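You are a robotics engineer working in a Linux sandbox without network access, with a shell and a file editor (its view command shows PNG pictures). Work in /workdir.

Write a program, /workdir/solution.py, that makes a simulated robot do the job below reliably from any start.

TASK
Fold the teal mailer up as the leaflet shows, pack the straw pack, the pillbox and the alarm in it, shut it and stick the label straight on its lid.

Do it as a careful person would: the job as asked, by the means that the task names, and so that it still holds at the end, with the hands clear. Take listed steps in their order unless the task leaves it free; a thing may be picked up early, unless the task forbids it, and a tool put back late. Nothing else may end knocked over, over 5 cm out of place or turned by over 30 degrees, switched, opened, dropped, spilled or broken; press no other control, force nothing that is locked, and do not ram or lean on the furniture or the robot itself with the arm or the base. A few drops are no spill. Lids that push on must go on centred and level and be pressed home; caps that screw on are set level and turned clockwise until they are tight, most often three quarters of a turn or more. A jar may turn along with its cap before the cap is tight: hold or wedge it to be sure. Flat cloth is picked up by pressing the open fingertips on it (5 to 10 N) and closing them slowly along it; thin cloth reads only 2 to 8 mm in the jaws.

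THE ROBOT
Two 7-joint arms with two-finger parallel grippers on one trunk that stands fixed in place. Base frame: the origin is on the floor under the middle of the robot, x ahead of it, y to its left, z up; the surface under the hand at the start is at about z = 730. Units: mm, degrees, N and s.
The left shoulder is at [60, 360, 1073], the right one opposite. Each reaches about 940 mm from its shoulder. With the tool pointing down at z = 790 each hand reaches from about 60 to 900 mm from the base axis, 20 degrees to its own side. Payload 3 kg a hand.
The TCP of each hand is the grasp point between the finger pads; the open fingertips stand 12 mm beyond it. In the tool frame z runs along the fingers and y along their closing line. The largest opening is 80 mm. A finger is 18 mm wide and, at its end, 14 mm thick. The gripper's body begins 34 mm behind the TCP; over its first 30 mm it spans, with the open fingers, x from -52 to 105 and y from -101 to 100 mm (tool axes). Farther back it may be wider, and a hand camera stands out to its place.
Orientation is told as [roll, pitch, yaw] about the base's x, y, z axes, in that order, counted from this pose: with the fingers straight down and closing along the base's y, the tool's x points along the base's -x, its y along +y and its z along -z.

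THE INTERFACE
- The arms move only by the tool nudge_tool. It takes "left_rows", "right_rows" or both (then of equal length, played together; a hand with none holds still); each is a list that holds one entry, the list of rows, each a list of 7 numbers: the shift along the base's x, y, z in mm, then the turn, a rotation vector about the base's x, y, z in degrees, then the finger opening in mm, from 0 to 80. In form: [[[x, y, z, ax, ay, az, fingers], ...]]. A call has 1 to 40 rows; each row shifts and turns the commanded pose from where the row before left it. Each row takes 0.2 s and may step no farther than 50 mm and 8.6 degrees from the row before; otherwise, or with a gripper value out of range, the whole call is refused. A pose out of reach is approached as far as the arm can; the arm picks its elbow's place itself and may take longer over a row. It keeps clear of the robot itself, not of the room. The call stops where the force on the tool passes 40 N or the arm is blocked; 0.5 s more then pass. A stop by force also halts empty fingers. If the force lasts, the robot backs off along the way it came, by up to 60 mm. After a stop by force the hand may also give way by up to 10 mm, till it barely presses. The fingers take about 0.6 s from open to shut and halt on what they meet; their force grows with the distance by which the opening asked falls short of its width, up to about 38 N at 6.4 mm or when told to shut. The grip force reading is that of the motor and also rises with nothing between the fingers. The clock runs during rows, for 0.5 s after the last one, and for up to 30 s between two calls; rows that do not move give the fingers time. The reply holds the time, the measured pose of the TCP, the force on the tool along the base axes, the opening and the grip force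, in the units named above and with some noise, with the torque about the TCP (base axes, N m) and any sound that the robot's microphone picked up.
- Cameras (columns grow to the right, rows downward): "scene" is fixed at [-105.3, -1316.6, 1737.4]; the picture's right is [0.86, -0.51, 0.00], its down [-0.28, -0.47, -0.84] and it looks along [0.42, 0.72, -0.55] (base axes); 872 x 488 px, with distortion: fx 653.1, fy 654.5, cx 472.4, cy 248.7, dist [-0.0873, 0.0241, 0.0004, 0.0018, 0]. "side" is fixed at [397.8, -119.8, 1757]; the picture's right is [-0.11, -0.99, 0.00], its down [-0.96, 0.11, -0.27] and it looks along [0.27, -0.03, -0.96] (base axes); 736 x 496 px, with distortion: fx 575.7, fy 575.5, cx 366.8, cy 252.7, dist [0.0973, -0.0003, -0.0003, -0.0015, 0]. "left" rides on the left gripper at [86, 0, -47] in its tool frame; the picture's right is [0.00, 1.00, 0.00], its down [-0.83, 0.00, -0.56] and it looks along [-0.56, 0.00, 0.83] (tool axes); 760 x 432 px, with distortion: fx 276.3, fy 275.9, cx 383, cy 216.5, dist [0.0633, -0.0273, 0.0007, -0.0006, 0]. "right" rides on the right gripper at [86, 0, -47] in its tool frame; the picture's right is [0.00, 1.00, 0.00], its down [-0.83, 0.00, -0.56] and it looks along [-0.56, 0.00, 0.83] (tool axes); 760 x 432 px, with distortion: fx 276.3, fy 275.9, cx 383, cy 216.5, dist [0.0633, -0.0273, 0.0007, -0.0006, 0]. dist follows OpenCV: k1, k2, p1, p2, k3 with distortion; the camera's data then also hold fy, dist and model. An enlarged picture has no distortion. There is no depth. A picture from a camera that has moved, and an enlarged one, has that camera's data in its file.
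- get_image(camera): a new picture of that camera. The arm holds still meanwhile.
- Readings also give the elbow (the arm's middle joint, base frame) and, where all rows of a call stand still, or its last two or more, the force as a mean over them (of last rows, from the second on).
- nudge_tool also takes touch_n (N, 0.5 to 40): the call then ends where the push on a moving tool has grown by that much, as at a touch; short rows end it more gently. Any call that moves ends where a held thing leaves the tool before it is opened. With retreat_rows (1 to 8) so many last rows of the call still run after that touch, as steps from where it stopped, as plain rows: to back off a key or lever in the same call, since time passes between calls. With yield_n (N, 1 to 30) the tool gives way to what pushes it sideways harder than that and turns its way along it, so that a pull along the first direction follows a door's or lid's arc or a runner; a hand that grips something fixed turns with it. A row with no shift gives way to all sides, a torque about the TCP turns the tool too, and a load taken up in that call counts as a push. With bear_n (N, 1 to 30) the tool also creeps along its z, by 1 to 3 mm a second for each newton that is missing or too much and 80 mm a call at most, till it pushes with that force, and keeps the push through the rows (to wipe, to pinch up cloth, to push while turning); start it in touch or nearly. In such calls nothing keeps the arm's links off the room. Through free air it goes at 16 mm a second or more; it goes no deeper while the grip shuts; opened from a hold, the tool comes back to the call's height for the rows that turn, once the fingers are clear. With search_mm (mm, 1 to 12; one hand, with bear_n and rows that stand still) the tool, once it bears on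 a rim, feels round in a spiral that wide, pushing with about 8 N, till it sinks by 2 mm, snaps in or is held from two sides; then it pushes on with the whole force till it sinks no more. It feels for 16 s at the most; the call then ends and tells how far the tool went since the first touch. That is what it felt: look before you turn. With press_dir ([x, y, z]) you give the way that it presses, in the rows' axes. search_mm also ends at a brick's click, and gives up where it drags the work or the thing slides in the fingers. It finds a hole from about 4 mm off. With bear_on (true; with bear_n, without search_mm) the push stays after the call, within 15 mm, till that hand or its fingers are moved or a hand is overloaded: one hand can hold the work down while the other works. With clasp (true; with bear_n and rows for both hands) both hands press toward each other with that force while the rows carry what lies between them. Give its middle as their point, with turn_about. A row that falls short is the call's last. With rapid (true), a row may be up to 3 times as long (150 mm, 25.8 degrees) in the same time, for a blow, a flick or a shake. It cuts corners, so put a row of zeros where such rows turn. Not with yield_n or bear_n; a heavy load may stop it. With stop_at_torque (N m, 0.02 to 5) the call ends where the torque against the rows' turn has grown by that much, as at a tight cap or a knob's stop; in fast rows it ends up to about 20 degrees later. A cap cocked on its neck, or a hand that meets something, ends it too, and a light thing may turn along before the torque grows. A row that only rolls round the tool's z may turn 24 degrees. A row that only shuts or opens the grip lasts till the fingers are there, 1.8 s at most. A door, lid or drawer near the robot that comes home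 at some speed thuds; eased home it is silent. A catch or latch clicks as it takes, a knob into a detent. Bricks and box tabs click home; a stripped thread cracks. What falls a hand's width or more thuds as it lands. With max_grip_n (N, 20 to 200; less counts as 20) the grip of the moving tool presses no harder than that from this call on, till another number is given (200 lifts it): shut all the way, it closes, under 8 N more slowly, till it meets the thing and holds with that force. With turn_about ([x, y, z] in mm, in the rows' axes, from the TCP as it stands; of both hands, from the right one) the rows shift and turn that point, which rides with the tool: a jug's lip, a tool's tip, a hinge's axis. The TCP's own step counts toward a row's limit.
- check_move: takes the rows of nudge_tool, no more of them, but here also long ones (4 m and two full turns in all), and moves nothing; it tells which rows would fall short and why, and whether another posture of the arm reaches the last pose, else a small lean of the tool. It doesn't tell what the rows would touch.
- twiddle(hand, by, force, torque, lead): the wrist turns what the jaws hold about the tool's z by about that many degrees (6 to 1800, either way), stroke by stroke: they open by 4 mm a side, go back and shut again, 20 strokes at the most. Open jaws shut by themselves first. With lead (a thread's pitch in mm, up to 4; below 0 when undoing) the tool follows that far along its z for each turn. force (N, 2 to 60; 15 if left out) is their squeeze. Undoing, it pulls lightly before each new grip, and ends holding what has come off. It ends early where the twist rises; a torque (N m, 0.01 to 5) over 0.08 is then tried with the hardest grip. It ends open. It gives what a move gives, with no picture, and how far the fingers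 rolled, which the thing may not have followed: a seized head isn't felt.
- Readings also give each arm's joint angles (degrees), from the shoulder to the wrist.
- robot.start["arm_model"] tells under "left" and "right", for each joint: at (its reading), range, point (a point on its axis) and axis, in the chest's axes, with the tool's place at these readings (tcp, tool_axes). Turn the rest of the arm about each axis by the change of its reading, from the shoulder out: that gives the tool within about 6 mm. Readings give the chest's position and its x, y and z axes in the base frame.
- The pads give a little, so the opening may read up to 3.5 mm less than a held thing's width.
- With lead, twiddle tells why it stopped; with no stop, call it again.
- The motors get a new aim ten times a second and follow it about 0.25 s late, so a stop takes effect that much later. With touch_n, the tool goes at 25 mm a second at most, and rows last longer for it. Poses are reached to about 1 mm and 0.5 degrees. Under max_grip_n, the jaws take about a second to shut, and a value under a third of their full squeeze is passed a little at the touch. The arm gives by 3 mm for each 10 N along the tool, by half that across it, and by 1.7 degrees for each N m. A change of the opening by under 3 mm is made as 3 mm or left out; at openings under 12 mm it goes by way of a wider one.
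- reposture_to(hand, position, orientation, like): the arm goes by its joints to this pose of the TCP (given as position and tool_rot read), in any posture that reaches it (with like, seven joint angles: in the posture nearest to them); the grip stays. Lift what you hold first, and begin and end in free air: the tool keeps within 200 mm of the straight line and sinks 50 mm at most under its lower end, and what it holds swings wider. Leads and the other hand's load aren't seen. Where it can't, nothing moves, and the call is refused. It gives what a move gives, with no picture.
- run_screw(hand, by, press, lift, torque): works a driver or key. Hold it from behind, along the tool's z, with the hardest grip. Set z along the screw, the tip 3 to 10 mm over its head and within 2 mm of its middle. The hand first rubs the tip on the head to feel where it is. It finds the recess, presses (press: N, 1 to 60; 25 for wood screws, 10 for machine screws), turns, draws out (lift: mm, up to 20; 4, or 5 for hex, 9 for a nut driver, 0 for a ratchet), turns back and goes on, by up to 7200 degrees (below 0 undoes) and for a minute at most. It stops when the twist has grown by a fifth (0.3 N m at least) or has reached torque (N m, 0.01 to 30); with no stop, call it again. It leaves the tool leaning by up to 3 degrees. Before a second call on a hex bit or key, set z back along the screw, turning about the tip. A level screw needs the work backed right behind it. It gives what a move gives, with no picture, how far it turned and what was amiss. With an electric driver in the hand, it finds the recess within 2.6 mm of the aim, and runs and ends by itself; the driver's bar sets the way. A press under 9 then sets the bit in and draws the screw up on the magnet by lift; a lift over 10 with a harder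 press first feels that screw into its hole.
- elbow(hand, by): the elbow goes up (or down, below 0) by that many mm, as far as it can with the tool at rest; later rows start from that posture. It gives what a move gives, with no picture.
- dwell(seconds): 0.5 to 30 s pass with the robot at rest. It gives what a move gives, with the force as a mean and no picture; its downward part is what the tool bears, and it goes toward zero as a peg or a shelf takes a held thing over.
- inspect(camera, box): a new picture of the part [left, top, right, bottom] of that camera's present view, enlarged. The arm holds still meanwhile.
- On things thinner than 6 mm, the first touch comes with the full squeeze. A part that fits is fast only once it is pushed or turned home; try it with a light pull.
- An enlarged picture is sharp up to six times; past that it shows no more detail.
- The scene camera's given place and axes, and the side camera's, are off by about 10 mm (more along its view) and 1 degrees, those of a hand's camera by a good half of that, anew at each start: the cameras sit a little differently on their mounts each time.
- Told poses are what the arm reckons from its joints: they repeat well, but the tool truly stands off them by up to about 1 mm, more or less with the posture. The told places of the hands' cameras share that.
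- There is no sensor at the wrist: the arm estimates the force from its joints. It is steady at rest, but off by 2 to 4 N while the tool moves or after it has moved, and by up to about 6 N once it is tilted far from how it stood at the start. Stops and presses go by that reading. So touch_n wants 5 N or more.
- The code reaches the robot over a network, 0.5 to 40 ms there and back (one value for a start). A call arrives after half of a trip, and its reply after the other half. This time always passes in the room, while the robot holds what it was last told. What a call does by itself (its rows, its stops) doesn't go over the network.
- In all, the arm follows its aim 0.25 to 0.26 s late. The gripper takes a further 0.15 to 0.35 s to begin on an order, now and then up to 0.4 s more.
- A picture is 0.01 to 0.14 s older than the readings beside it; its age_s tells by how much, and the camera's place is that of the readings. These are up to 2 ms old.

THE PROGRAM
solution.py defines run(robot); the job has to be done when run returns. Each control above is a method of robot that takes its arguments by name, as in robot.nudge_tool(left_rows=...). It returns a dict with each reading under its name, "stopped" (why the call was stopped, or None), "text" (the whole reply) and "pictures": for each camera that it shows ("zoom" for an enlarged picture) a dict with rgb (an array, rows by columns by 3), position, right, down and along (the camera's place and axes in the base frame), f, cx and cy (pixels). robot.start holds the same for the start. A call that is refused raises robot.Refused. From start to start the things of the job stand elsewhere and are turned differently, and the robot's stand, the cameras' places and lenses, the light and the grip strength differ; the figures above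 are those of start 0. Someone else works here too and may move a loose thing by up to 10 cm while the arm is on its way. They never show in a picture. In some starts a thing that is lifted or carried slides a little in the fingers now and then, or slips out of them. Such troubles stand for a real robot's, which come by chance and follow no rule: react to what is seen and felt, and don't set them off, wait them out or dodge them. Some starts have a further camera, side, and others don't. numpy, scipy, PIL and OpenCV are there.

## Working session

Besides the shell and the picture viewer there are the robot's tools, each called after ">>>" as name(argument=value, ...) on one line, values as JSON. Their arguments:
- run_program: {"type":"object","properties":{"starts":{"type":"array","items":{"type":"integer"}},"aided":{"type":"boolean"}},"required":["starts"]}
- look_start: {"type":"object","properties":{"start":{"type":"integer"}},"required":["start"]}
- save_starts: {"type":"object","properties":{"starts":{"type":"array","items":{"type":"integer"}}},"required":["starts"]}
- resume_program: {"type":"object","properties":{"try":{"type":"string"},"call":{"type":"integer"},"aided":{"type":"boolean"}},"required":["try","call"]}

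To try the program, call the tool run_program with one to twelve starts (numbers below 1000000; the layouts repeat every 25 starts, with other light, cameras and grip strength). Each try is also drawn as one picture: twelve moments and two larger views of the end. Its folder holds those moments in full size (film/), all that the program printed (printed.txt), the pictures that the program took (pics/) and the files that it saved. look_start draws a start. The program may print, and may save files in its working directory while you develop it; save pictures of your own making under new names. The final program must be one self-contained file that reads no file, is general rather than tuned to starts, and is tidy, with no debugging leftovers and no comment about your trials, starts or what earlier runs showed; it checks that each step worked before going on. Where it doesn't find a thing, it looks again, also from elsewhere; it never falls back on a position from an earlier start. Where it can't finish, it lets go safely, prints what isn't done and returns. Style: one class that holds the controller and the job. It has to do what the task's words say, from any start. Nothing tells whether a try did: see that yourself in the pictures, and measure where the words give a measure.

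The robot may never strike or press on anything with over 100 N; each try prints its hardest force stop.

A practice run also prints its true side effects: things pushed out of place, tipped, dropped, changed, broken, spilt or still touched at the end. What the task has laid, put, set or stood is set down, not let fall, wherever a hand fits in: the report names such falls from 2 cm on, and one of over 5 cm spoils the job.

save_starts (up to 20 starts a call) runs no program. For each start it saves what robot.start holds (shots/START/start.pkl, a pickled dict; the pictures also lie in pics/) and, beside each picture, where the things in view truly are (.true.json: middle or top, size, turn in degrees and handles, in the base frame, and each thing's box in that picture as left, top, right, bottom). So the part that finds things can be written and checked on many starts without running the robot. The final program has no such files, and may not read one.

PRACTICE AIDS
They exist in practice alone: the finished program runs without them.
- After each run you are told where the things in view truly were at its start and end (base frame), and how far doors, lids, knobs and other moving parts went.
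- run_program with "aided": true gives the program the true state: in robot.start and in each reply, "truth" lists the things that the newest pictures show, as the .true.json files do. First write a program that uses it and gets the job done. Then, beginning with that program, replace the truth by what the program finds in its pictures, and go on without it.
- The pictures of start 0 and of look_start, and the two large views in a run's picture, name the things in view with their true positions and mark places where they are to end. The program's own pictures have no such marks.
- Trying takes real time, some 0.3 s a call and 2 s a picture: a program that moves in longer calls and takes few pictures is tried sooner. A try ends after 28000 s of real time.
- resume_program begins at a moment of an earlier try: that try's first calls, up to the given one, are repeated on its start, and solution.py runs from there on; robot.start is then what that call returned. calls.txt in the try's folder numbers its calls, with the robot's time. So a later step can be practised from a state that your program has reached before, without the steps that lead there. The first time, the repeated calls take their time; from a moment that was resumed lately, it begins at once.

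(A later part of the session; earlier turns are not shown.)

```bash
cd /workdir; cat src/a_head.py src/b_arm.py src/c_paths.py
```

```text
"""Folds the teal mailer, packs it, shuts it and labels it with two arms and their cameras.

Units are mm, degrees, N and s. The mailer's frame has its origin under the middle of the floor
panel, X along the long side, Y toward the lid and Z up. A pose is (TCP, tool axes, jaw opening).
Steps that are done on both sides are written for the right side and mirrored for the left.
"""
from functools import partial

import cv2
import numpy as np
from scipy.spatial.distance import cdist
from scipy.spatial.transform import Rotation

HANDS = ('left', 'right')
SIDES = {1: 'right', -1: 'left'}
TABLE = 730.0
UP = np.array([0.0, 0.0, 1.0])
TOOL_DOWN = np.diag([-1.0, 1.0, -1.0])
TIP = 12.3                      # from the TCP to the fingertips
CARD = 2.7                      # thickness of the card
HALF = CARD / 2
LID_TOP = 65.7
SET_TIME = 10                   # a crease that is held bent for so long springs back least
TRAVEL = 250                    # fingertips at this height pass over the upright lid

COLOURS = {'table': (140, 125, 97), 'pink': (165, 100, 120), 'red': (125, 40, 35),
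           'orange': (150, 75, 32), 'yellow': (150, 120, 28), 'green': (45, 95, 48),
           'teal': (40, 88, 86), 'blue': (40, 63, 112), 'violet': (78, 45, 108),
           'grey': (80, 80, 77), 'white': (180, 177, 166), 'black': (42, 44, 46)}
# For each thing: length, width, foot and top of its coloured part; its colours; the colours
# that tell it from the others; and the colours around it.
THINGS = {'straw pack': ((130, 36, 0, 16), 'pink', 'pink', 'table teal'),
          'pillbox': ((119, 32, 16, 16), 'red orange yellow green teal blue violet', 'green blue violet', 'table'),
          'alarm': ((62, 40, 0, 15), 'grey black red', 'red', 'table teal'),
          'label': ((55, 80, 75, 75), 'white', 'white', 'grey black')}
FEEDER = (120, 118, 0, 75)
ITEMS = ('straw pack', 'pillbox', 'alarm')
LEAFLET = np.array([(-210, 0, 0), (210, 0, 0), (210, 96, 265), (-210, 96, 265)], float)
LABEL_AHEAD = 43                # from the feeder's middle to the label's
LABEL_TAB = 26                  # the stiff end of the label that overhangs the peel bar
LABEL_X = 21                    # where the leaflet shows the label on the lid
PLAN_STEP = 4                   # the grid on which the table is mapped
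PLAN = np.mgrid[200.0:1100:PLAN_STEP, -700.0:750:PLAN_STEP].transpose(1, 2, 0)


# ---------------------------------------------------------------------------- geometry

def cos_sin(angle):
    return np.cos(np.radians(angle)), np.sin(np.radians(angle))


def wrap(angle, period=360):
    return (angle + period / 2) % period - period / 2


def turn(vector):
    """The matrix of a rotation vector."""
    return cv2.Rodrigues(np.radians(np.array(vector, float)))[0]


def turn_between(first, second):
    return Rotation.from_matrix(second @ first.T).as_rotvec(degrees=True)


def frame(place):
    """Origin and axes of something that stands on the table at (x, y, yaw)."""
    return np.array([place[0], place[1], TABLE]), turn([0, 0, place[2]])


def placed(place, points):
    """Points of a thing's own frame, flat or with heights, in the base frame."""
    origin, axes = frame(place)
    points = np.asarray(points, float)
    size = points.shape[-1]
    return points @ axes[:size, :size].T + origin[:size]


def offset_to(start, goal, period=360):
    """The shift and the shortest turn from one place to another."""
    return np.r_[np.subtract(goal, start)[:2], wrap(goal[2] - start[2], period)]


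def near(start, goal, distance, angle, period=360):
    x, y, yaw = offset_to(start, goal, period)
    return np.hypot(x, y) < distance and abs(yaw) < angle


def between(start, goal):
    """Places a few mm and degrees apart that lead from one place to another."""
    offset = offset_to(start, goal)
    count = int(max(np.hypot(*offset[:2]) / 12, abs(offset[2]) / 3)) + 2
    return list(start + np.linspace(0, 1, count)[:, None] * offset)


def rectangle(length, width):
    return np.array([(-1, -1), (1, -1), (1, 1), (-1, 1)]) * (length / 2, width / 2)


def at_height(points, z):
    return np.c_[points, np.full(len(points), float(z))]


def feeder_of(label):
    """The feeder's place for a label's, whose tab points along its -Y."""
    return np.r_[placed(label, (0, LABEL_AHEAD)), label[2]]


def rim_samples(outline, spacing):
    """Points along a counter-clockwise outline, and its outward normals there."""
    points, normals = [], []
    for start, end in zip(outline, np.roll(outline, -1, 0)):
        length = np.linalg.norm(end - start)
        count = max(1, int(length / spacing))
        points += [start + (end - start) * (i + 0.5) / count for i in range(count)]
        normals += [np.array([end[1] - start[1], start[0] - end[0]]) / length] * count
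    return np.array(points), np.array(normals)


def distance_outside(outline, points):
    """How far each point lies outside an outline; below zero inside it."""
    outline = np.asarray(outline, np.float32)
    return -np.array([cv2.pointPolygonTest(outline, (float(x), float(y)), True) for x, y in points])


def climb(score, start, steps, halvings):
    """Maximises a score by stepping along one coordinate at a time."""
    best, steps = np.array(start, float), np.array(steps, float)
    top = score(best)
    for _ in range(halvings + 1):
        for _ in range(20):
            before = top
            for move in np.diag(steps):
                for trial in (best + move, best - move):
                    value = score(trial)
                    if value > top:
                        best, top = trial, value
                        break
            if top == before:
                break
        steps /= 2
    return best, top


# ---------------------------------------------------------------------------- the mailer

def mailer_panels():
    """For each panel: its parent, its crease, its outline in the flat blank and its rim."""
    def both_x(half):
        return half + [(-x, y) for x, y in half[::-1]]

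    def both_y(half):
        return half + [(x, -y) for x, y in half[::-1]]

    ear = [(90, 55), (133.5, 54.8), (137.5, 59), (137.3, 96.5), (112.5, 111), (90, 112.3)]
    wing = [(82, 118), (91, 118.8), (98.5, 121.5), (109, 128), (121, 139.3), (128.5, 148.5),
            (136, 160), (136, 189), (82, 208.7)]
    flap = [(77.4, 214.4), (77.5, 248), (76, 257), (70.5, 265), (64, 269.5), (56, 271.3)]
    front = [(1, -103.4), (7, -106), (12, -114), (90, -114), (90, -51.5)]
    rows = [('floor', None, (0, 0), (0, 0), both_x([(93.3, -51.5), (93.3, 51.5)])),
            ('front wall', 'floor', (0, -51.5), (0, -1), both_x(front)),
            ('back wall', 'floor', (0, 51.5), (0, 1), both_x([(90, 51.5), (90, 114.5)])),
            ('lid', 'back wall', (0, 114.5), (0, 1), both_x([(82.5, 114.5), (82.5, 214.4)])),
            ('tuck flap', 'lid', (0, 214.4), (0, 1), both_x(flap))]
    for sign, side in SIDES.items():
        for name, parent, crease, outline in (
                ('front ear', 'front wall', 90, [(x, -y) for x, y in ear]),
                ('back ear', 'back wall', 90, ear),
                ('outer wall', 'floor', 93.3, both_y([(93.3, 53), (156.3, 53)])),
                ('wall top', f'{side} outer wall', 156.3, both_y([(156.3, 49), (163, 48.6)])),
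                ('inner wall', f'{side} wall top', 163, both_y([(163, 48.6), (224.2, 45.5)])),
                ('lid wing', 'lid', 82, wing)):
            rows.append((f'{side} {name}', parent, (sign * crease, 0), (sign, 0),
                         [(sign * x, y) for x, y in outline]))
    panels = {}
    for name, parent, crease, outward, outline in rows:
        outline = np.array(outline, float)
        if cv2.contourArea(outline.astype(np.float32), oriented=True) < 0:
            outline = outline[::-1]
        rim, normals = rim_samples(outline, 6)
        panels[name] = dict(parent=parent, crease=np.array([*crease, HALF]), outline=outline,
                            axis=np.cross([*outward, 0], UP), rim=rim, normals=normals)
    for name, panel in panels.items():
        beyond = panel['rim'] + panel['normals']
        joined = [other for key, other in panels.items()
                  if key == panel['parent'] or other['parent'] == name]
        panel['creased'] = np.any([distance_outside(other['outline'], beyond) < 0
                                   for other in joined], axis=0)
    return panels


PANELS = mailer_panels()


def panel_frames(place, fold):
    """For each panel, the shift and turn that take it from the flat blank to the base frame."""
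    frames = {}
    for name, panel in PANELS.items():
        if panel['parent'] is None:
            frames[name] = frame(place)
            continue
        shift, axes = frames[panel['parent']]
        bend = turn(panel['axis'] * fold[name])
        frames[name] = shift + axes @ (panel['crease'] - bend @ panel['crease']), axes @ bend
    return frames


def mailer_points(place, fold, names=PANELS):
    frames = panel_frames(place, fold)
    return np.vstack([at_height(PANELS[name]['rim'][::2], HALF) @ frames[name][1].T + frames[name][0]
                      for name in names])


def blank_supported(place, edge):
    return placed(place, (0, 45))[0] > edge + 45


def facing_height(view, shift, axes):
    """The height in the blank of that face of a panel which a camera sees."""
    return CARD if (view['eye'] - shift) @ axes[:, 2] > HALF else 0.0


def mailer_faces(view, frames):
    return [at_height(PANELS[name]['outline'], facing_height(view, shift, axes)) @ axes.T + shift
            for name, (shift, axes) in frames.items()]


# ---------------------------------------------------------------------------- pictures

def aim_view(view, mount):
    """The view with its camera set off from the told place by a turn and a shift of its mount."""
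    axes = turn(mount[:3]) @ view['told axes']
    return dict(view, axes=axes, eye=view['told eye'] + mount[3:] @ view['told axes'])


def project(view, points):
    seen = (points - view['eye']) @ view['axes'].T
    depth = np.maximum(seen[..., 2], 5)
    x, y = seen[..., 0] / depth, seen[..., 1] / depth
    k1, k2, p1, p2, k3 = view['dist']
    r2 = np.minimum(x * x + y * y, 3)
    gain = 1 + r2 * (k1 + r2 * (k2 + r2 * k3))
    u = x * gain + 2 * p1 * x * y + p2 * (r2 + 2 * x * x)
    v = y * gain + p1 * (r2 + 2 * y * y) + 2 * p2 * x * y
    return np.clip(np.stack([u, v], -1) * view['focal'] + view['centre'], -5000, 5000)


def sample(image, pixels):
    pixels = np.asarray(pixels, np.float32)
    return cv2.remap(image, pixels[..., 0], pixels[..., 1], cv2.INTER_LINEAR,
                     borderMode=cv2.BORDER_CONSTANT)


def paint(shape, polygons, scale=1.0):
    mask = np.zeros(shape, np.uint8)
    for polygon in polygons:
        corners = np.round(((polygon + 0.5) * scale - 0.5) * 8).astype(np.int32)
        cv2.fillPoly(mask, [corners], 1, shift=3)
    return mask


def hull(pixels):
    return cv2.convexHull(pixels.astype(np.float32))[:, 0]


def hide(view, solids):
    """Marks what some convex solids cover in a view as not to be used."""
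    outlines = [hull(project(view, solid)) for solid in solids
                if ((solid - view['eye']) @ view['axes'][2]).min() > 10]
    view['free'] = view['free'] * (1 - cv2.dilate(paint(view['free'].shape, outlines), np.ones((15, 15))))


def block_corners(size):
    return np.vstack([at_height(rectangle(*size[:2]), z) for z in size[2:]])


def overlap(votes, polygons, scale=1.0):
    """The sum of a map of votes within the polygons."""
    return cv2.sumElems(votes * paint(votes.shape, polygons, scale))[0]


def name_colours(rgb):
    """For each pixel, the number of the nearest of COLOURS; hue counts more than brightness."""
    def features(colours):
        logs = np.log(colours + 10)
        return logs - 0.72 * logs.mean(-1, keepdims=True)

    known = features(np.array(list(COLOURS.values()), np.float32))
    seen = features(cv2.GaussianBlur(rgb, (0, 0), 0.7))
    return np.argmax(seen @ known.T - (known ** 2).sum(1) / 2, -1).astype(np.uint8)


def coloured(view, names):
    return np.isin(view['colours'], [list(COLOURS).index(name) for name in names.split()])


def colour_votes(view, wanted, tolerated=''):
    """+1 where a view shows the wanted colours, 0 where tolerated ones or the robot, else -1."""
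    return (2.0 * coloured(view, wanted) + coloured(view, tolerated) - 1).astype(np.float32) * view['free']


def covered(views, votes, corners):
    """The sum of the views' votes within the outline of a solid."""
    return sum(overlap(vote, [hull(project(view, corners))]) for view, vote in zip(views, votes))


def filled(views, colours, corners):
    """The share of a solid's visible outline that shows certain colours."""
    shown = covered(views, [coloured(view, colours) * view['free'] for view in views], corners)
    return shown / max(150, covered(views, [view['free'] for view in views], corners))


def fit_solid(views, colours, corners_at, start, steps):
    """Finds the values for which a solid's outline covers certain colours best; and their share."""
    votes = [colour_votes(view, colours) for view in views]
    values, _ = climb(lambda values: covered(views, votes, corners_at(values)), start, steps, 5)
    return values, filled(views, colours, corners_at(values))


def plan_patch(length, width, yaw):
    """A rectangle as a filter on the grid of PLAN."""
    return paint((51, 51), [25 + placed((0, 0, yaw), rectangle(length, width))[:, ::-1] / PLAN_STEP])


def edge_offsets(image, pixels, normals, reach):
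    """Along each normal: how far off the image drops most, and by how much."""
    steps = np.arange(-reach - 3, reach + 3.01, 0.5)
    profiles = sample(image, pixels[:, None] + steps[:, None] * normals[:, None])
    drops = np.maximum(profiles[:, :-4] - profiles[:, 4:], 0)
    steps = steps[2:-2]
    peaks = steps[np.argmax(drops * np.exp(-0.5 * (steps / reach) ** 2), 1)]
    weights = drops ** 2 * (np.abs(steps - peaks[:, None]) <= 2) + 1e-9
    return weights @ steps / weights.sum(1), np.sqrt(weights.max(1))


def unit_normals(view, points, along, beyond):
    """Pixels of rim points, and the normals in the picture that point out of their face."""
    pixels = project(view, points)
    tangent = project(view, points + along) - pixels
    normals = np.c_[tangent[:, 1], -tangent[:, 0]]
    normals /= np.linalg.norm(normals, axis=1, keepdims=True) + 1e-9
    outward = np.sum((project(view, points + beyond) - pixels) * normals, 1)
    return pixels, normals * np.where(outward < 0, -1, 1)[:, None]


def mailer_edges(view, frames, reach):
    """Matches the model's outline with the teal's: (panel, points, normals, pixels seen)."""
    faces = [project(view, face) for face in mailer_faces(view, frames)]
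    model = cv2.morphologyEx(paint(view['teal'].shape, faces), cv2.MORPH_CLOSE, np.ones((5, 5)))
    matches, expected = [], 0
    for name, (shift, axes) in frames.items():
        panel = PANELS[name]
< truncated lines 352-659 >
...ngle, [30, 90], [6, 12])) if angle <= 90 else (50, 0)
        return hook(length * cos + HALF * sin - np.interp(angle, [0, 15, 40, 80], [2, 4, 3, 0]),
                    HALF + length * sin - HALF * cos, np.interp(angle, [50, 90], [18, 5]),
                    np.interp(angle, [45, 90], [80, 30]), depth)

    return dict(approach=([hook(76, 60, 18, 80, 6), hook(76, 14, 18, 80, 6)], 25, 8),
                touch=([hook(71, 0, 18, 80, 6), hook(61.5, 0, 18, 80, 6)], 2, 8),
                lift=([swung(angle) for angle in (4, 8, 14, 20, 30, 40, 50, 60, 70, 80, 90)], 3, 8),
                bend=([swung(angle) for angle in (105, 120, 135, 145, 151)], 4, 8),
                leave=([hook(out, z, 5, 30, 0) for out, z in ((-25, 48), (15, 50), (15, 100))], 10, 8))


BACK_LENGTH = 219.8             # from the back wall's crease to the end of the tuck flap


def back_curl_path():
    """The fingertips push the far edge till the card bows up, then get under it and lift it."""
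    def tip(out, z, lean=0, depth=0):
        return pose((0, 51.5 + out, z), tool(-90, lean, 90), 70, (9, 0, TIP - depth))

    def swung(angle):
        cos, sin = cos_sin(angle)
        return tip((BACK_LENGTH - 3) * cos, (BACK_LENGTH - 3) * sin, np.interp(angle, [40, 60], [25, 18]), 22)

    bow = ((215.5, 14, 5), (212.4, 26, 10), (206, 43, 15), (198, 60, 18), (190, 76, 20),
           (200, 58, 15), (212, 35, 10), (219, 22, 8), (232, 18, 8))
    return dict(approach=([tip(BACK_LENGTH + 8, 70), tip(BACK_LENGTH + 8, 12)], 25, 8),
                hover=([tip(BACK_LENGTH + 8, 4)], 4, 8),
                touch=([tip(BACK_LENGTH - 4, 0.8)], 2, 8),
                bow=([tip(*point) for point in bow], 3, 2),
                wedge=([tip(232, 10, 25), tip(210, 10, 25)], 3, 8),
                hook=([swung(angle) for angle in (10, 15, 20)], 4, 2),
                lift=([swung(angle) for angle in (25, 30, 40, 50, 60)], 8, 2),
                leave=([swung(angle) for angle in (50, 40, 30, 22)]
                       + [tip(BACK_LENGTH + 15, 60, 20), tip(BACK_LENGTH + 15, 140, 10)], 12, 8))


def back_wall_path():
    """The fingers push the raised back upright, slide down to the wall and bend that well over."""
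    def push(angle, length, lean, depth=0):
        cos, sin = cos_sin(angle)
        return pose((35, 51.5 + length * cos + HALF * sin, HALF + length * sin - HALF * cos),
                    tool(-90, lean, 90), 30, (9, 0, TIP - depth))

    over = ((100, 190, 24), (112, 190, 26), (124, 188, 28))
    back = ((138, 52, 20), (126, 60, 28), (126, 100, 28), (122, 150, 28), (112, 195, 26),
            (95, 195, 24), (80, 205, 20))
    return dict(approach=([push(30, BACK_LENGTH + 50, 20), push(22, BACK_LENGTH + 12, 22, 22),
                           push(28, BACK_LENGTH - 6, 22, 22)], 15, 8),
                lift=([push(angle, BACK_LENGTH - 6, 22, 22) for angle in range(40, 91, 10)], 14, 8),
                over=([push(*point) for point in over], 14, 8),
                down=([push(128, 150, 28), push(128, 100, 28)], 14, 8),
                bend=([push(*point) for point in ((126, 52, 28), (138, 52, 20), (146, 52, 12), (155, 52, 10))], 5, 8),
                leave=([push(*point) for point in back], 12, 8))


def front_pinch(jaws, z=38):
    return pose((40, -53 - 0.11 * z, z), tool(0, 7, -90), jaws)


SIDE_LENGTH = 131               # from the outer wall's crease to the end of the inner wall


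def side_curl_path():
    """The fingertips push a side's edge till it bows up, so that they can get under it later."""
    def tip(beyond, z, lean=0):
        return pose((93.3 + SIDE_LENGTH + beyond, 0, z), tool(0, lean, 0), 50, (-9, 0, TIP))

    bow = ((-5, 10, 5), (-8, 22, 10), (-14, 36, 15), (-22, 48, 18), (-28, 54, 20),
           (-12, 36, 15), (2, 22, 10), (15, 22, 10))
    return dict(approach=([tip(9, 60), tip(9, 12)], 25, 8),
                hover=([tip(9, 4)], 4, 8),
                touch=([tip(-4, 0.8)], 2, 8),
                bow=([tip(*point) for point in bow], 3, 2),
                leave=([tip(20, 100)], 30, 8))


def ear_push(end, angle, length, z, axes, jaws, fingers, height):
    """The pose in which fingers touch the ear at the front (end -1) or back (1) from outside."""
    cos, sin = cos_sin(angle)
    along, inward = np.array([cos, -end * sin, 0]), np.array([-sin, -end * cos, 0])
    corners = np.array([(side * (9 + up / 24), finger * (jaws / 2 + out * (14 + up / 3)), TIP - up)
                        for side in (1, -1) for finger in fingers for out in (0, 1) for up in (0, height)])
    lead = corners @ axes.T @ inward
    weights = np.exp(lead - lead.max())
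    tcp = [90, end * 52.5, 0] + length * along - HALF * inward - axes @ (weights @ corners / weights.sum())
    tcp[2] += z - min((tcp + axes @ [0, finger * (jaws / 2 + 7), TIP])[2] for finger in fingers)
    return tcp, axes, jaws


EAR_BENDS = (0, 15, 32, 50, 70, 90, 108, 125, 140, 155, 165)
EAR_RETURNS = (140, 115, 90, 70)


def back_ear_path():
    """One finger reaches behind the ear, under the lid's wing, and sweeps it well inward."""
    def push(angle, out=0, up=0):
        yaw, lean, z, jaws = (np.interp(angle, (-16, 15, 50, 90, 125, 155), values) for values in (
            (0, 0, -30, -70, -90, -90), (37, 30, 25, 25, 26, 30), (30, 30, 33, 35, 35, 36), (80, 64, 34, 34, 34, 34)))
        return ear_push(1, angle, 38 + out, z + up, tool(yaw, lean, yaw), jaws, (-1,), 14)

    return dict(approach=([push(-26, 60, 50), push(-26, 30, 5), push(-26)], 20, 8),
                bend=([push(angle) for angle in EAR_BENDS], 6, 5),
                leave=([push(angle) for angle in EAR_RETURNS] + [push(70, 0, 60)], 10, 8))


def front_ear_path():
    def push(angle, up=0):
        right, forward, length, z = (np.interp(angle, (0, 45, 90, 130, 155), values) for values in (
            (8, 20, 21, 15, 12), (14, 12, 6, 6, 6), (41, 41, 37, 33, 35), (26, 28, 29, 28, 27)))
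        return ear_push(-1, angle, length, z + up, leaning(right, forward), 0, (1, -1), 18)

    return dict(approach=([push(-36, 70), push(-36)], 20, 8),
                bend=([push(angle) for angle in EAR_BENDS], 6, 5),
                leave=([push(angle) for angle in EAR_RETURNS] + [push(70, 70)], 10, 8))


def roll_path():
    """Raises a side, rolls its inner wall over the ears, and pinches the double wall together."""
    def tip(out, z, lean=22, depth=0):
        return pose((93.3 + out, -15, z), tool(0, lean, 0), 0, (-9, 0, TIP - depth))

    def heel(x, z, lean, jaws):
        return pose((x, -22, z), leaning(lean, 11), jaws, (0, jaws / 2 + 14, TIP))

    def pad(x, z, jaws, lean=0, forward=0):
        return pose((x, -22, z), leaning(lean, forward), jaws, (0, jaws / 2, TIP))

    lift = [tip(*(SIDE_LENGTH + 1) * np.array(cos_sin(angle)), 24, 20) for angle in (14, 20, 30, 42, 55)]
    over = ((118, 107, 22, 40), (93, 110, 22, 80), (72, 107, 22, 80), (56, 95, 22, 80),
            (45, 80, 22, 80), (40, 73, 21, 80))
    return dict(approach=([tip(SIDE_LENGTH + 16, 120), tip(SIDE_LENGTH + 16, 30)], 25, 8),
                wedge=([tip(SIDE_LENGTH + 16, 9.5), tip(SIDE_LENGTH - 6, 9.5)], 4, 8),
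                lift=(lift + [pose((162, -18, 88), leaning(24, 7, -45), 0), heel(143, 97, 22, 0)], 6, 6),
                over=([heel(*point) for point in over], 4, 8),
                down=([pad(50, 52, 56, 14, 8), pad(54, 38, 48, 6, 3), pad(60, 29, 44)], 4, 8),
                pinch=([pad(70, 26, 28), pad(78, 25, 20)] + [pad(85.3, 25, 8)] * 5, 4, 8),
                leave=([pad(72, 100, 36, 0, 10), pose((190, -40, 130), tool(-60), 36)], 15, 8))


def lid_point(x, tilt, up, flap=0, along=0, out=0):
    """A point up the lid, which tilts forward from upright, and along its flap; out of their faces."""
    (cos, sin), (flap_cos, flap_sin) = cos_sin(tilt), cos_sin(tilt + flap)
    return np.array([x, 51.5 - up * sin - along * flap_sin + out * flap_cos,
                     63 + HALF + up * cos + along * flap_cos + out * flap_sin])


FLAP_BEND = 118                 # the flap keeps some spring, which is what holds the lid shut
FLAP_REST = 0.6 * FLAP_BEND


def flap_path():
    """Pinches the tuck flap, and bends it forward while it takes the lid back out of the way."""
    def pinch(tilt, flap, jaws=0, along=35):
        return pose(lid_point(20, tilt, 100, flap, along), tool(0, tilt + flap, -90), jaws)

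    bend = ((-5, 15), (-20, 30), (-35, 46), (-52, 64), (-68, 82), (-80, 95), (-90, 106), (-101, FLAP_BEND))
    return dict(approach=([pinch(7, 10, 70, 90), pinch(7, 10, 70)], 20, 8),
                pinch=([pinch(7, 10)] * 5, 8, 4),
                bend=([pinch(*angles) for angles in bend], 8, 4),
                ease=([pinch(-80, 94), pinch(-62, FLAP_REST + 2)], 8, 4),
                leave=([pinch(-62, FLAP_REST + 2, 30)] * 3 + [pinch(-62, FLAP_REST + 2, 30, 100)], 20, 8))


def wing_path():
    """One pad hooks a wing of the lid, which leans back, and bends it well over the lid."""
    def hook(out, z, lean, jaws, tilt=0, up=42, back=28):
        lid, axes = turn([32 + tilt, 0, 0]), leaning(lean, -back)
        tcp, _, _ = pose((82 + out, up, z), axes, jaws, (0, -jaws / 2, TIP))
        return lid_point(0, 0, 0) + lid @ tcp, lid @ axes, jaws

    def swung(angle, tilt=0):
        lean = np.interp(angle, [0, 60], [32, 43])
        cos, sin = cos_sin(angle)
        inward = np.array(cos_sin(90 - lean) if angle < 90 - lean else (cos, sin))
        out, z = (54 * np.array([cos, sin]) - 12 * inward
                  + np.interp(angle, [120, 160], [HALF, 7]) * np.array([sin, -cos]))
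        return hook(out, z, lean, np.interp(angle, [30, 90], [80, 40]), tilt,
                    np.interp(angle, [60, 130], [42, 37]), np.interp(angle, [100, 160], [28, 14]))

    bend = ((0, 0), (20, 3), (40, 3), (60, 3), (80, 2), (100, 0), (120, -3), (135, -6), (148, -9), (158, -11))
    return dict(approach=([hook(66, 70, 32, 80), hook(58, -22, 32, 80), hook(47, -22, 32, 80)], 20, 8),
                bend=([swung(*angles) for angles in bend], 6, 5),
                leave=([swung(135, -5), swung(110, -2), swung(85), hook(16, 44, 43, 40), hook(60, 90, 35, 40)], 12, 8))


def front_clamp(jaws, z=38):
    return pose((50, -51.5, z), tool(0), jaws)


def packing_path(shift, width, z):
    """Takes an item, gripped 8 mm over its foot, down between the front wall and the lid."""
    lean = 10 if z < 30 else 6
    low = max(z + 9 + width / 2 * cos_sin(lean)[1], 27)

    def tip(y, height, jaws=0):
        return pose((shift, y, height), tool(0, lean, -90), jaws)

    return dict(bring=([tip(-30, 130)], 25, 8),
                approach=([tip(-15, 95), tip(3, low + 25)], 15, 8),
                lower=([tip(3, low)], 4, 8),
                leave=([tip(3, low + 25, width + 6), tip(-15, 95, width + 6), tip(-40, 170, width + 6)], 15, 8))


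def lid_raising_path():
    """The fingers push the lid from behind, far enough forward that it stays about upright."""
    def push(tilt, lean, depth, up=101):
        return pose(lid_point(25, tilt, up, out=HALF), tool(-90, lean, 90), 0, (9, 0, TIP - depth))

    return dict(approach=([push(-40, 20, -90, 150), push(-76, 20, 12, 115), push(-76, 20, 12)], 25, 8),
                bend=([push(tilt, 20, 14) for tilt in (-60, -45, -30)] + [push(-18, 15, 14), push(0, 10, 0, 82)]
                      + [push(tilt, 5, 0, 80) for tilt in (20, 35, 50)], 7, 4),
                leave=([push(tilt, 5, 0, 80) for tilt in (35, 20, 0)] + [push(-5, 5, 0, 170)], 15, 8))


def closing_path(jaws=46):
    """The fingers straddle the flap's crease, curl the flap in past the front wall and push it home."""
    def straddle(tilt, flap, below):
        rear = lid_point(-15, tilt, 100 - below, out=HALF)
        front = min((lid_point(-15, tilt, 100, flap, along, HALF) for along in np.arange(20, 56, 0.25)),
                    key=lambda point: abs(np.linalg.norm(point - rear) - jaws))
        _, y, z = rear - front
        return pose((rear + front) / 2, tool(0, np.degrees(np.arctan2(z, y)), -90), jaws)

    def push(tilt, lean, below):
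        return pose(lid_point(-15, tilt, 100 - below, out=HALF), tool(0, lean, -90), jaws, (0, -jaws / 2, TIP))

    curl = [straddle(*angles) for angles in (
        (8, FLAP_REST, 14), (20, FLAP_REST + 4, 20), (30, 85, 27), (38, 100, 35),
        (44, 110, 41), (50, 115, 44), (56, 115, 45), (62, 114, 45))]
    home = [push(*angles) for angles in ((64, 20, 40), (66, 8, 34), (70, -5, 30), (78, -12, 28), (86, -12, 28))]
    tcp, axes, _ = curl[0]
    return dict(approach=([(tcp + [0, 25, 90], axes, jaws), (tcp + [0, 25, 6], axes, jaws)], 25, 8),
                curl=(curl, 4, 4), home=(home, 4, 4))


def peeling_path(lean=45):
    """In the label's frame: pinches its tab in the plane that runs through the tab's root, and peels."""
    cos, sin = cos_sin(lean)
    root = LABEL_TAB - 40

    def tip(y, z, jaws=0):
        return pose((0, y, FEEDER[3] + z), tool(0, lean, -90), jaws)

    y, z = root - 13 * sin, 13 * cos
    return dict(approach=([tip(-90, 90, 50), tip(y - 32, z + 2, 50)], 20, 8),
                enter=([tip(y, z, 50)], 4, 8),
                pinch=([tip(y, z)] * 6, 4, 8),
                peel=([tip(y, z) for y, z in ((-18, 26), (-5, 48), (5, 70), (5, 110))], 4, 8))


def laying_path():
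    """Lowers the hanging label till its far end lies on the lid; draws the fingers off its tab."""
    def tip(y, z, jaws=0):
        return pose((LABEL_X, y, LID_TOP + z), tool(0, 52, -90), jaws)

    return dict(approach=([tip(-9, 130), tip(-9, 58)], 15, 8),
                lay=([tip(-9.3, 44.5), tip(-17.5, 31), tip(-21.5, 19)], 3, 8),
                release=([tip(-17.5, 24, 13)] * 4, 3, 8),
                leave=([tip(-25, 26, 13), tip(-40, 30, 13), tip(-60, 34, 13)], 3, 8),
                away=([tip(-70, 130, 13)], 25, 8))


# The peeled label in the tool's frame, the pose from which the left hand sees it, and that hand's hold on it.
LABEL_HELD = np.array([(x, y, TIP + z) for x in (-27.5, 27.5) for y, z in ((0, -13), (0, 13), (-4, 67))])
LABEL_WATCH = pose((-90, 90, 190), tool(135), 0)
LABEL_PIN = resting_on((LABEL_X, 32, LID_TOP), tool(90, 32, 90), 0)


def stage_poses(*uses):
    """All poses that the right (1) and the left hand (-1) pass, from (side, poses) pairs."""
    return {side: [step for other, poses in uses if other == side for step in poses] for side in SIDES}


def holding(*names):
    return [HOLDS[name][0] for name in names]


WALL_STAGE = stage_poses((1, holding('beside the floor', 'floor', 'inner wall')), (-1, poses_of(front_wall_path())),
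                         (-1, poses_of(back_curl_path())), (-1, poses_of(back_wall_path())))
BOX_STAGE = stage_poses(
    *[(side, poses_of(path)) for side in SIDES
      for path in (side_curl_path(), back_ear_path(), front_ear_path(), roll_path(), wing_path())],
    *[(side, holding('outer wall', 'top of the front wall')) for side in SIDES],
    (1, holding('top of the side wall') + poses_of(laying_path())),
    (-1, poses_of(flap_path()) + poses_of(lid_raising_path())))
```

```bash
cd /workdir; sed -n 345,378p src/a_head.py; cat src/b_arm.py; sed -n 1,52p src/c_paths.py
```

```text
def mailer_edges(view, frames, reach):
    """Matches the model's outline with the teal's: (panel, points, normals, pixels seen)."""
    faces = [project(view, face) for face in mailer_faces(view, frames)]
    model = cv2.morphologyEx(paint(view['teal'].shape, faces), cv2.MORPH_CLOSE, np.ones((5, 5)))
    matches, expected = [], 0
    for name, (shift, axes) in frames.items():
        panel = PANELS[name]
        near = facing_height(view, shift, axes)
        points = at_height(panel['rim'], near)
        beyond = at_height(panel['normals'], 0)
        points = points + beyond * HALF * 0.7 * panel['creased'][:, None]
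        pixels, normals = unit_normals(view, points @ axes.T + shift,
                                       np.cross(UP, beyond) @ axes.T, beyond @ axes.T)
        across = pixels[:, None] + np.array([-4, 0, 2.5, 5])[:, None] * normals[:, None]
        on_outline = (sample(model, across)[:, 2:] == 0).all(1)
        on_outline &= (sample(view['free'], across) > 0).all(1)
        offsets, drops = edge_offsets(view['green'], pixels, normals, reach)
        seen = pixels + offsets[:, None] * normals
        teal = sample(view['teal'], seen[:, None] + np.array([-2, 2.5])[:, None] * normals[:, None])
        good = on_outline & (drops > 6) & (teal[:, 0] > 0) & (teal[:, 1] == 0)
        expected += on_outline.sum()
        if good.any():
            matches.append((name, points[good], normals[good], seen[good]))
    return matches, expected


def refine(misses, start, prior, spread, tolerance):
    """One robust Gauss-Newton step; also gives the misses before it and the uncertainty."""
    miss = misses(start)
    slopes = np.array([(misses(start + step) - miss) / 0.1 for step in 0.1 * np.eye(len(start))]).T
    weights = 1 / (1 + (miss / tolerance) ** 2) ** 2 / 2
    inverse = np.linalg.inv(slopes.T @ (slopes * weights[:, None]) + np.diag(1 / spread ** 2))
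    step = inverse @ (slopes.T @ (miss * weights) + (start - prior) / spread ** 2)
    return start - step, miss, np.sqrt(np.diag(inverse))


# ---------------------------------------------------------------------------- hands and arms

def tool(camera, lean=0.0, toward=0.0):
    """Tool axes by headings: the camera's side of the hand, and where the hand leans."""
    cos, sin = cos_sin(toward)
    return turn([-lean * sin, lean * cos, 0]) @ turn([0, 0, camera - 180]) @ TOOL_DOWN


def leaning(right, forward, camera=-90):
    """Tool axes for a hand that leans to the right and toward the front wall."""
    return tool(camera, np.hypot(right, forward), np.degrees(np.arctan2(-forward, right)))


def pose(point, axes, jaws, on=(0, 0, TIP)):
    """The pose that puts a point on the tool, by default the tip, at a point."""
    return np.array(point, float) - axes @ on, axes, jaws


def lifted(start, height, jaws=None):
    return start[0] + height * UP, start[1], start[2] if jaws is None else jaws


def gripping(start, jaws):
    return start[0], start[1], jaws


def overhead(start, height=TRAVEL):
    """The pose straight above one, by default at the height at which hands travel."""
    return lifted(start, max(0, TABLE + height + TIP - start[0][2]))


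def posed(place, poses, side=1):
    """Poses of a thing's own frame in the base frame; mirrored for the left side."""
    origin, axes = frame(place)
    return [(origin + axes @ (tcp * [side, 1, 1]), axes @ (spin * [[side], [1], [1]] * [1, side, 1]), jaws)
            for tcp, spin, jaws in poses]


def heading(hand, axes):
    """How far a hand is turned from the middle of its range, in which its camera is outward."""
    return wrap(np.degrees(np.arctan2(axes[1, 0], axes[0, 0])) - (90 if hand == 'left' else -100))


def divided(starts, paths, speed, spin):
    """Cuts the paths of one or both hands into poses that lie one row apart."""
    steps, starts = [], dict(starts)
    for goals in zip(*paths.values()):
        legs = {}
        for hand, (tcp, axes, jaws) in zip(paths, goals):
            start, start_axes, _ = starts[hand]
            yaw = heading(hand, axes) - heading(hand, start_axes)
            yaw = yaw * UP * (abs(yaw) > 120)
            legs[hand] = tcp - start, yaw, turn_between(turn(yaw) @ start_axes, axes), jaws
        count = max(int(max(np.linalg.norm(shift) / speed, (abs(yaw[2]) + np.linalg.norm(rest)) / spin) + 0.999)
                    for shift, yaw, rest, _ in legs.values())
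        for part in np.linspace(0, 1, max(count, 1) + 1)[1:]:
            steps.append({hand: (starts[hand][0] + part * shift,
                                 turn(part * rest) @ turn(part * yaw) @ starts[hand][1], jaws)
                          for hand, (shift, yaw, rest, jaws) in legs.items()})
        starts.update(steps[-1])
    return steps


def finger_corners(jaws, sign):
    return np.array([(side * x, sign * (jaws / 2 + y), z) for side in (1, -1) for x, y, z in (
        (9, 0, TIP), (9, 14, TIP), (10.5, 26, -24), (10.5, 26, -40), (10.5, 11, -40), (9, 0, -8))])


CUBE = np.indices((2, 2, 2)).reshape(3, -1).T * 2 - 1
# Boxes as their lowest and highest corners. The first of each set widens with the jaws.
HAND_BOXES = np.array([((-10, -19, -34), (10, 19, TIP)), ((-22, -101, -112), (22, 101, -34)),
                       ((-52, -14, -90), (0, 14, -45)), ((28, -17, -104), (112, 17, -45)),
                       ((-44, -44, -290), (44, 44, -105))], float)
LOADED_BOXES = np.vstack([HAND_BOXES, [((-85, -22, -8), (85, 22, TIP + 10))]])
BLANK_BOXES = np.array([((-228, -53, 0), (228, 53, 30)), ((-138, -114, 0), (138, 205, 30)),
                        ((-78, 0, 0), (78, 272, 30)), ((-175, -95, 0), (175, 95, 30))], float)
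TRAY_BOXES = np.array([((-228, -53, 0), (228, 53, 30)), ((-140, -70, 0), (140, 70, 70))], float)


def box_gap(boxes, poses, points):
    """How near some boxes, carried through poses, come to points; below zero they touch."""
    origins, axes, jaws = (np.array(column) for column in zip(*poses))
    local = (points - origins[:, None]) @ axes
    gaps = []
    for number, (low, high) in enumerate(boxes):
        half = (high - low) / 2 + (number == 0) * jaws[:, None, None] * [0, 0.5, 0]
        gaps.append((np.abs(local - (low + high) / 2) - half).max(-1).min())
    return min(gaps)


def sweep_gap(sweep, points):
    """The same for a sweep: a list of (boxes, poses)."""
    return min(box_gap(boxes, poses, points) for boxes, poses in sweep)


def sliding(boxes, *places):
    """The sweep of the mailer along a route."""
    return [(boxes, [(*frame(place), 0) for leg in zip(places, places[1:]) for place in between(*leg)])]


def block_points(place, size):
    rim = rim_samples(rectangle(*size[:2]), 12)[0]
    return placed(place, np.vstack([at_height(rim, z) for z in np.arange(size[3], 0, -25)]))


def leaflet_points(place):
    across, up = np.mgrid[0:1:22j, 0.03:1:12j].reshape(2, -1, 1)
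    return placed(place, LEAFLET[0] + across * (LEAFLET[1] - LEAFLET[0]) + up * (LEAFLET[3] - LEAFLET[0]))


def lowest_corner(axes, jaws):
    """The point of the fingertips that meets a level surface first."""
    corners = np.array([(x, y, TIP) for x in (-9, 9) for y in (-jaws / 2 - 14, jaws / 2 + 14)])
    heights = corners @ axes[2]
    return corners[heights < heights.min() + 0.3].mean(0)


def arm_model(start, hand):
    told = start['arm_model'][hand]
    chest, chest_axes = np.array(start['chest position']), np.array(start['chest axes'])
    axes = np.array(told['axis']) @ chest_axes
    axes /= np.linalg.norm(axes, axis=1, keepdims=True)
    tool_axes = Rotation.from_matrix((np.array(told['tool_axes']) @ chest_axes).T).as_matrix()
    return dict(at=np.array(told['at']), range=np.array(told['range']), axes=axes,
                cross=np.array([np.cross(np.eye(3), axis) for axis in axes]),
                points=chest + np.array(told['point']) @ chest_axes, tool=tool_axes,
                tcp=chest + np.array(told['tcp']) @ chest_axes, sign=1 if hand == 'right' else -1)


def forward(arm, postures):
    """For rows of joint angles: the joints' points and axes, the TCP and the tool's axes."""
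    spin, shift = np.tile(np.eye(3), (len(postures), 1, 1)), np.zeros((len(postures), 3))
    points, axes = [], []
    for j, cross in enumerate(arm['cross']):
        cos, sin = cos_sin((postures[:, j] - arm['at'][j])[:, None, None])
        points.append(spin @ arm['points'][j] + shift)
        axes.append(spin @ arm['axes'][j])
        spin = spin @ (np.eye(3) + sin * cross + (1 - cos) * (cross @ cross))
        shift = points[-1] - spin @ arm['points'][j]
    return np.stack(points, 1), np.stack(axes, 1), spin @ arm['tcp'] + shift, spin @ arm['tool']


def step_toward(arm, postures, tcp, tool_axes):
    """The smallest change of the joints toward a pose, as the arm's own controller makes it."""
    points, axes, now, spin = forward(arm, postures)
    error = np.c_[(tcp - now) / 300,
                  Rotation.from_matrix(tool_axes @ spin.transpose(0, 2, 1)).as_rotvec()]
    rates = np.concatenate([np.cross(axes, now[:, None] - points) / 300, axes], 2)
    gram = rates.transpose(0, 2, 1) @ rates + 1e-5 * np.eye(6)
    change = np.degrees(rates @ np.linalg.solve(gram, error[..., None]))[..., 0]
    return postures + np.clip(change, -20, 20)


def follow(arm, postures, path):
    """The postures that the arm has at each pose of a path, for several that it may start in."""
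    _, _, tcps, spins = forward(arm, postures[:1])
    start, start_axes, passed = tcps[0], spins[0], [postures]
    for tcp, axes, _ in path:
        swing = turn_between(start_axes, axes)
        count = int(max(np.linalg.norm(tcp - start) / 12, np.linalg.norm(swing) / 2.5) + 0.95)
        for i in range(1, count + 1):
            postures = step_toward(arm, postures, start + (tcp - start) * i / count,
                                   turn(swing * i / count) @ start_axes)
        passed.append(postures)
        start, start_axes = tcp, axes
    return np.array(passed)


def overreach(arm, poses):
    """By how much the farthest of some poses lies beyond the arm's comfortable reach."""
    return max(np.linalg.norm(tcp - 210 * axes[:, 2] - arm['points'][0]) for tcp, axes, _ in poses) - 800


def postures_for(arm, tcp, axes, near, count=60):
    """Postures that reach a pose, found from a given one and from others spread over the range."""
    low, high = arm['range'].T
    postures = np.random.default_rng(0).uniform(0, 1, (count, 7))
    postures = low + (high - low) * (0.5 + (postures - 0.5) * [0.6, 0.4, 0.5, 0.5, 0.8, 0.5, 0.8])
    postures[:, 1] += 30
    postures[0] = near
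    for _ in range(40):
        postures = np.clip(step_toward(arm, postures, tcp, axes), low + 1, high - 1)
    _, _, tcps, spins = forward(arm, postures)
    return postures[(np.linalg.norm(tcps - tcp, axis=1) < 1) & (np.abs(spins - axes).max((1, 2)) < 0.01)]


def joint_room(arm, postures):
    return np.minimum(postures - arm['range'][:, 0], arm['range'][:, 1] - postures).min(-1)


def elbow_swings(arm, posture):
    """The postures that the arm reaches from this one while the tool stays where it is."""
    _, _, tcp, spin = forward(arm, posture[None])
    found = [posture]
    for sign in (1, -1):
        now, way = posture[None], sign * np.array([-1.0, 0, 1, 0, 0, 0, 0])
        for i in range(1, 41):
            points, axes, _, _ = forward(arm, now)
            free = np.linalg.svd(np.c_[np.cross(axes[0], tcp - points[0]) / 300, axes[0]].T)[2][-1]
            way = free * np.sign(free @ way)
            now = step_toward(arm, now + 4 * way, tcp[0], spin[0])
            if joint_room(arm, now)[0] < 8:
                break
            if i % 3 == 0:
                found.append(step_toward(arm, now, tcp[0], spin[0])[0])
    return np.array(found)


BALL_RADII = np.array([75, 60, 60, 38, 40, 50, 52, 52, 48, 50, 47])


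def arm_balls(arm, postures):
    """Middles of the balls that stand for the arm, from the elbow to the hand."""
    points, axes, tcp, spin = forward(arm, postures.reshape(-1, 7))
    wrist, along, bulge = points[:, 4], arm['sign'] * axes[:, 4], arm['sign'] * axes[:, 5]
    balls = [points[:, 3]]
    balls += [wrist - back * along + out * bulge for back, out in (
        (300, 0), (230, 0), (150, 62), (80, 78), (0, 88), (0, 40), (0, -10))]
    balls += [tcp - back * spin[:, :, 2] for back in (247, 182, 117)]
    return np.stack(balls, 1).reshape(*postures.shape[:-1], len(BALL_RADII), 3)


def arm_gap(first, second):
    """The narrowest gap between the balls of two arms."""
    apart = np.linalg.norm(first[..., :, None, :] - second[..., None, :, :], axis=-1)
    return (apart - BALL_RADII[:, None] - BALL_RADII).min((-1, -2))


# ---------------------------------------------------------------------------- the hands' paths
# A path is a dict of strokes; a stroke is (poses in the mailer's frame, mm a row, degrees a row).

def resting_on(point, axes, jaws):
    return pose(point, axes, jaws, lowest_corner(axes, jaws))


REST = pose((170, 0, TRAVEL), tool(0, 12, 0), 80)
# Ways to hold the mailer down: the pose at the touch, and the force.
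HOLDS = {'beside the floor': (resting_on((100, 32, CARD), tool(90, 15, 90), 80), 24),
         'floor': (resting_on((10, -12, CARD), tool(-90), 80), 21),
         'floor, clear of the lid': (resting_on((10, 0, CARD), tool(-90, 15, -90), 80), 20),
         'outer wall': (resting_on((147, 0, CARD), tool(0, 20, 0), 50), 20),
         'inner wall': (resting_on((192, 0, CARD), tool(0, 10, 0), 64), 20),
         'top of the front wall': (pose((55, -57, 63.5), leaning(-15, 0), 0, (0, 95, -34)), 19),
         'top of the side wall': (pose((86.5, -15, 65.2), tool(0), 0, (-52, 0, -45)), 20)}


def poses_of(path):
    return [step for poses, _, _ in path.values() for step in poses]


def working(place, stage):
    """The sweep of both hands through the poses of a stage of the work."""
    return [(HAND_BOXES, posed(place, poses, side)) for side, poses in stage.items()]


def caging(corner, camera, z=0.8, out=0):
    """Shut fingertips in a corner of the blank's outline, between an ear and a side."""
    tip = np.array((153, 63.5) if camera % 180 else (148, 68.5)) + out
    return pose((*corner * tip, z), tool(camera), 0)


def grips_for(name):
    """Ways to grip an item, in its own frame: (pose, width, awkwardness). Only 0 to 10 can pack."""
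    length, width = THINGS[name][0][:2]
    ways = [(camera, width, shift) for camera in (0, 180) for shift in ((0, -20, 20) if length > 100 else (0,))]
    ways += [(camera, length, 0) for camera in (90, 270) if length < 70]
    return [(pose((shift, 0, 8), tool(camera, lean, camera + 180), min(span + 18, 80)), span,
             abs(shift) / 4 + lean + 25 * (span != width))
            for camera, span, shift in ways for lean in (0, 20, 32, 44)]


def front_wall_path():
    """One pad hooks the wall where it overhangs the table, raises it and bends it well over."""
    def hook(out, z, lean, jaws, depth):
        return pose((58, -51.5 - out, z), tool(0, lean, -90), jaws, (0, jaws / 2, TIP - depth))

    def swung(angle):
        cos, sin = cos_sin(angle)
```

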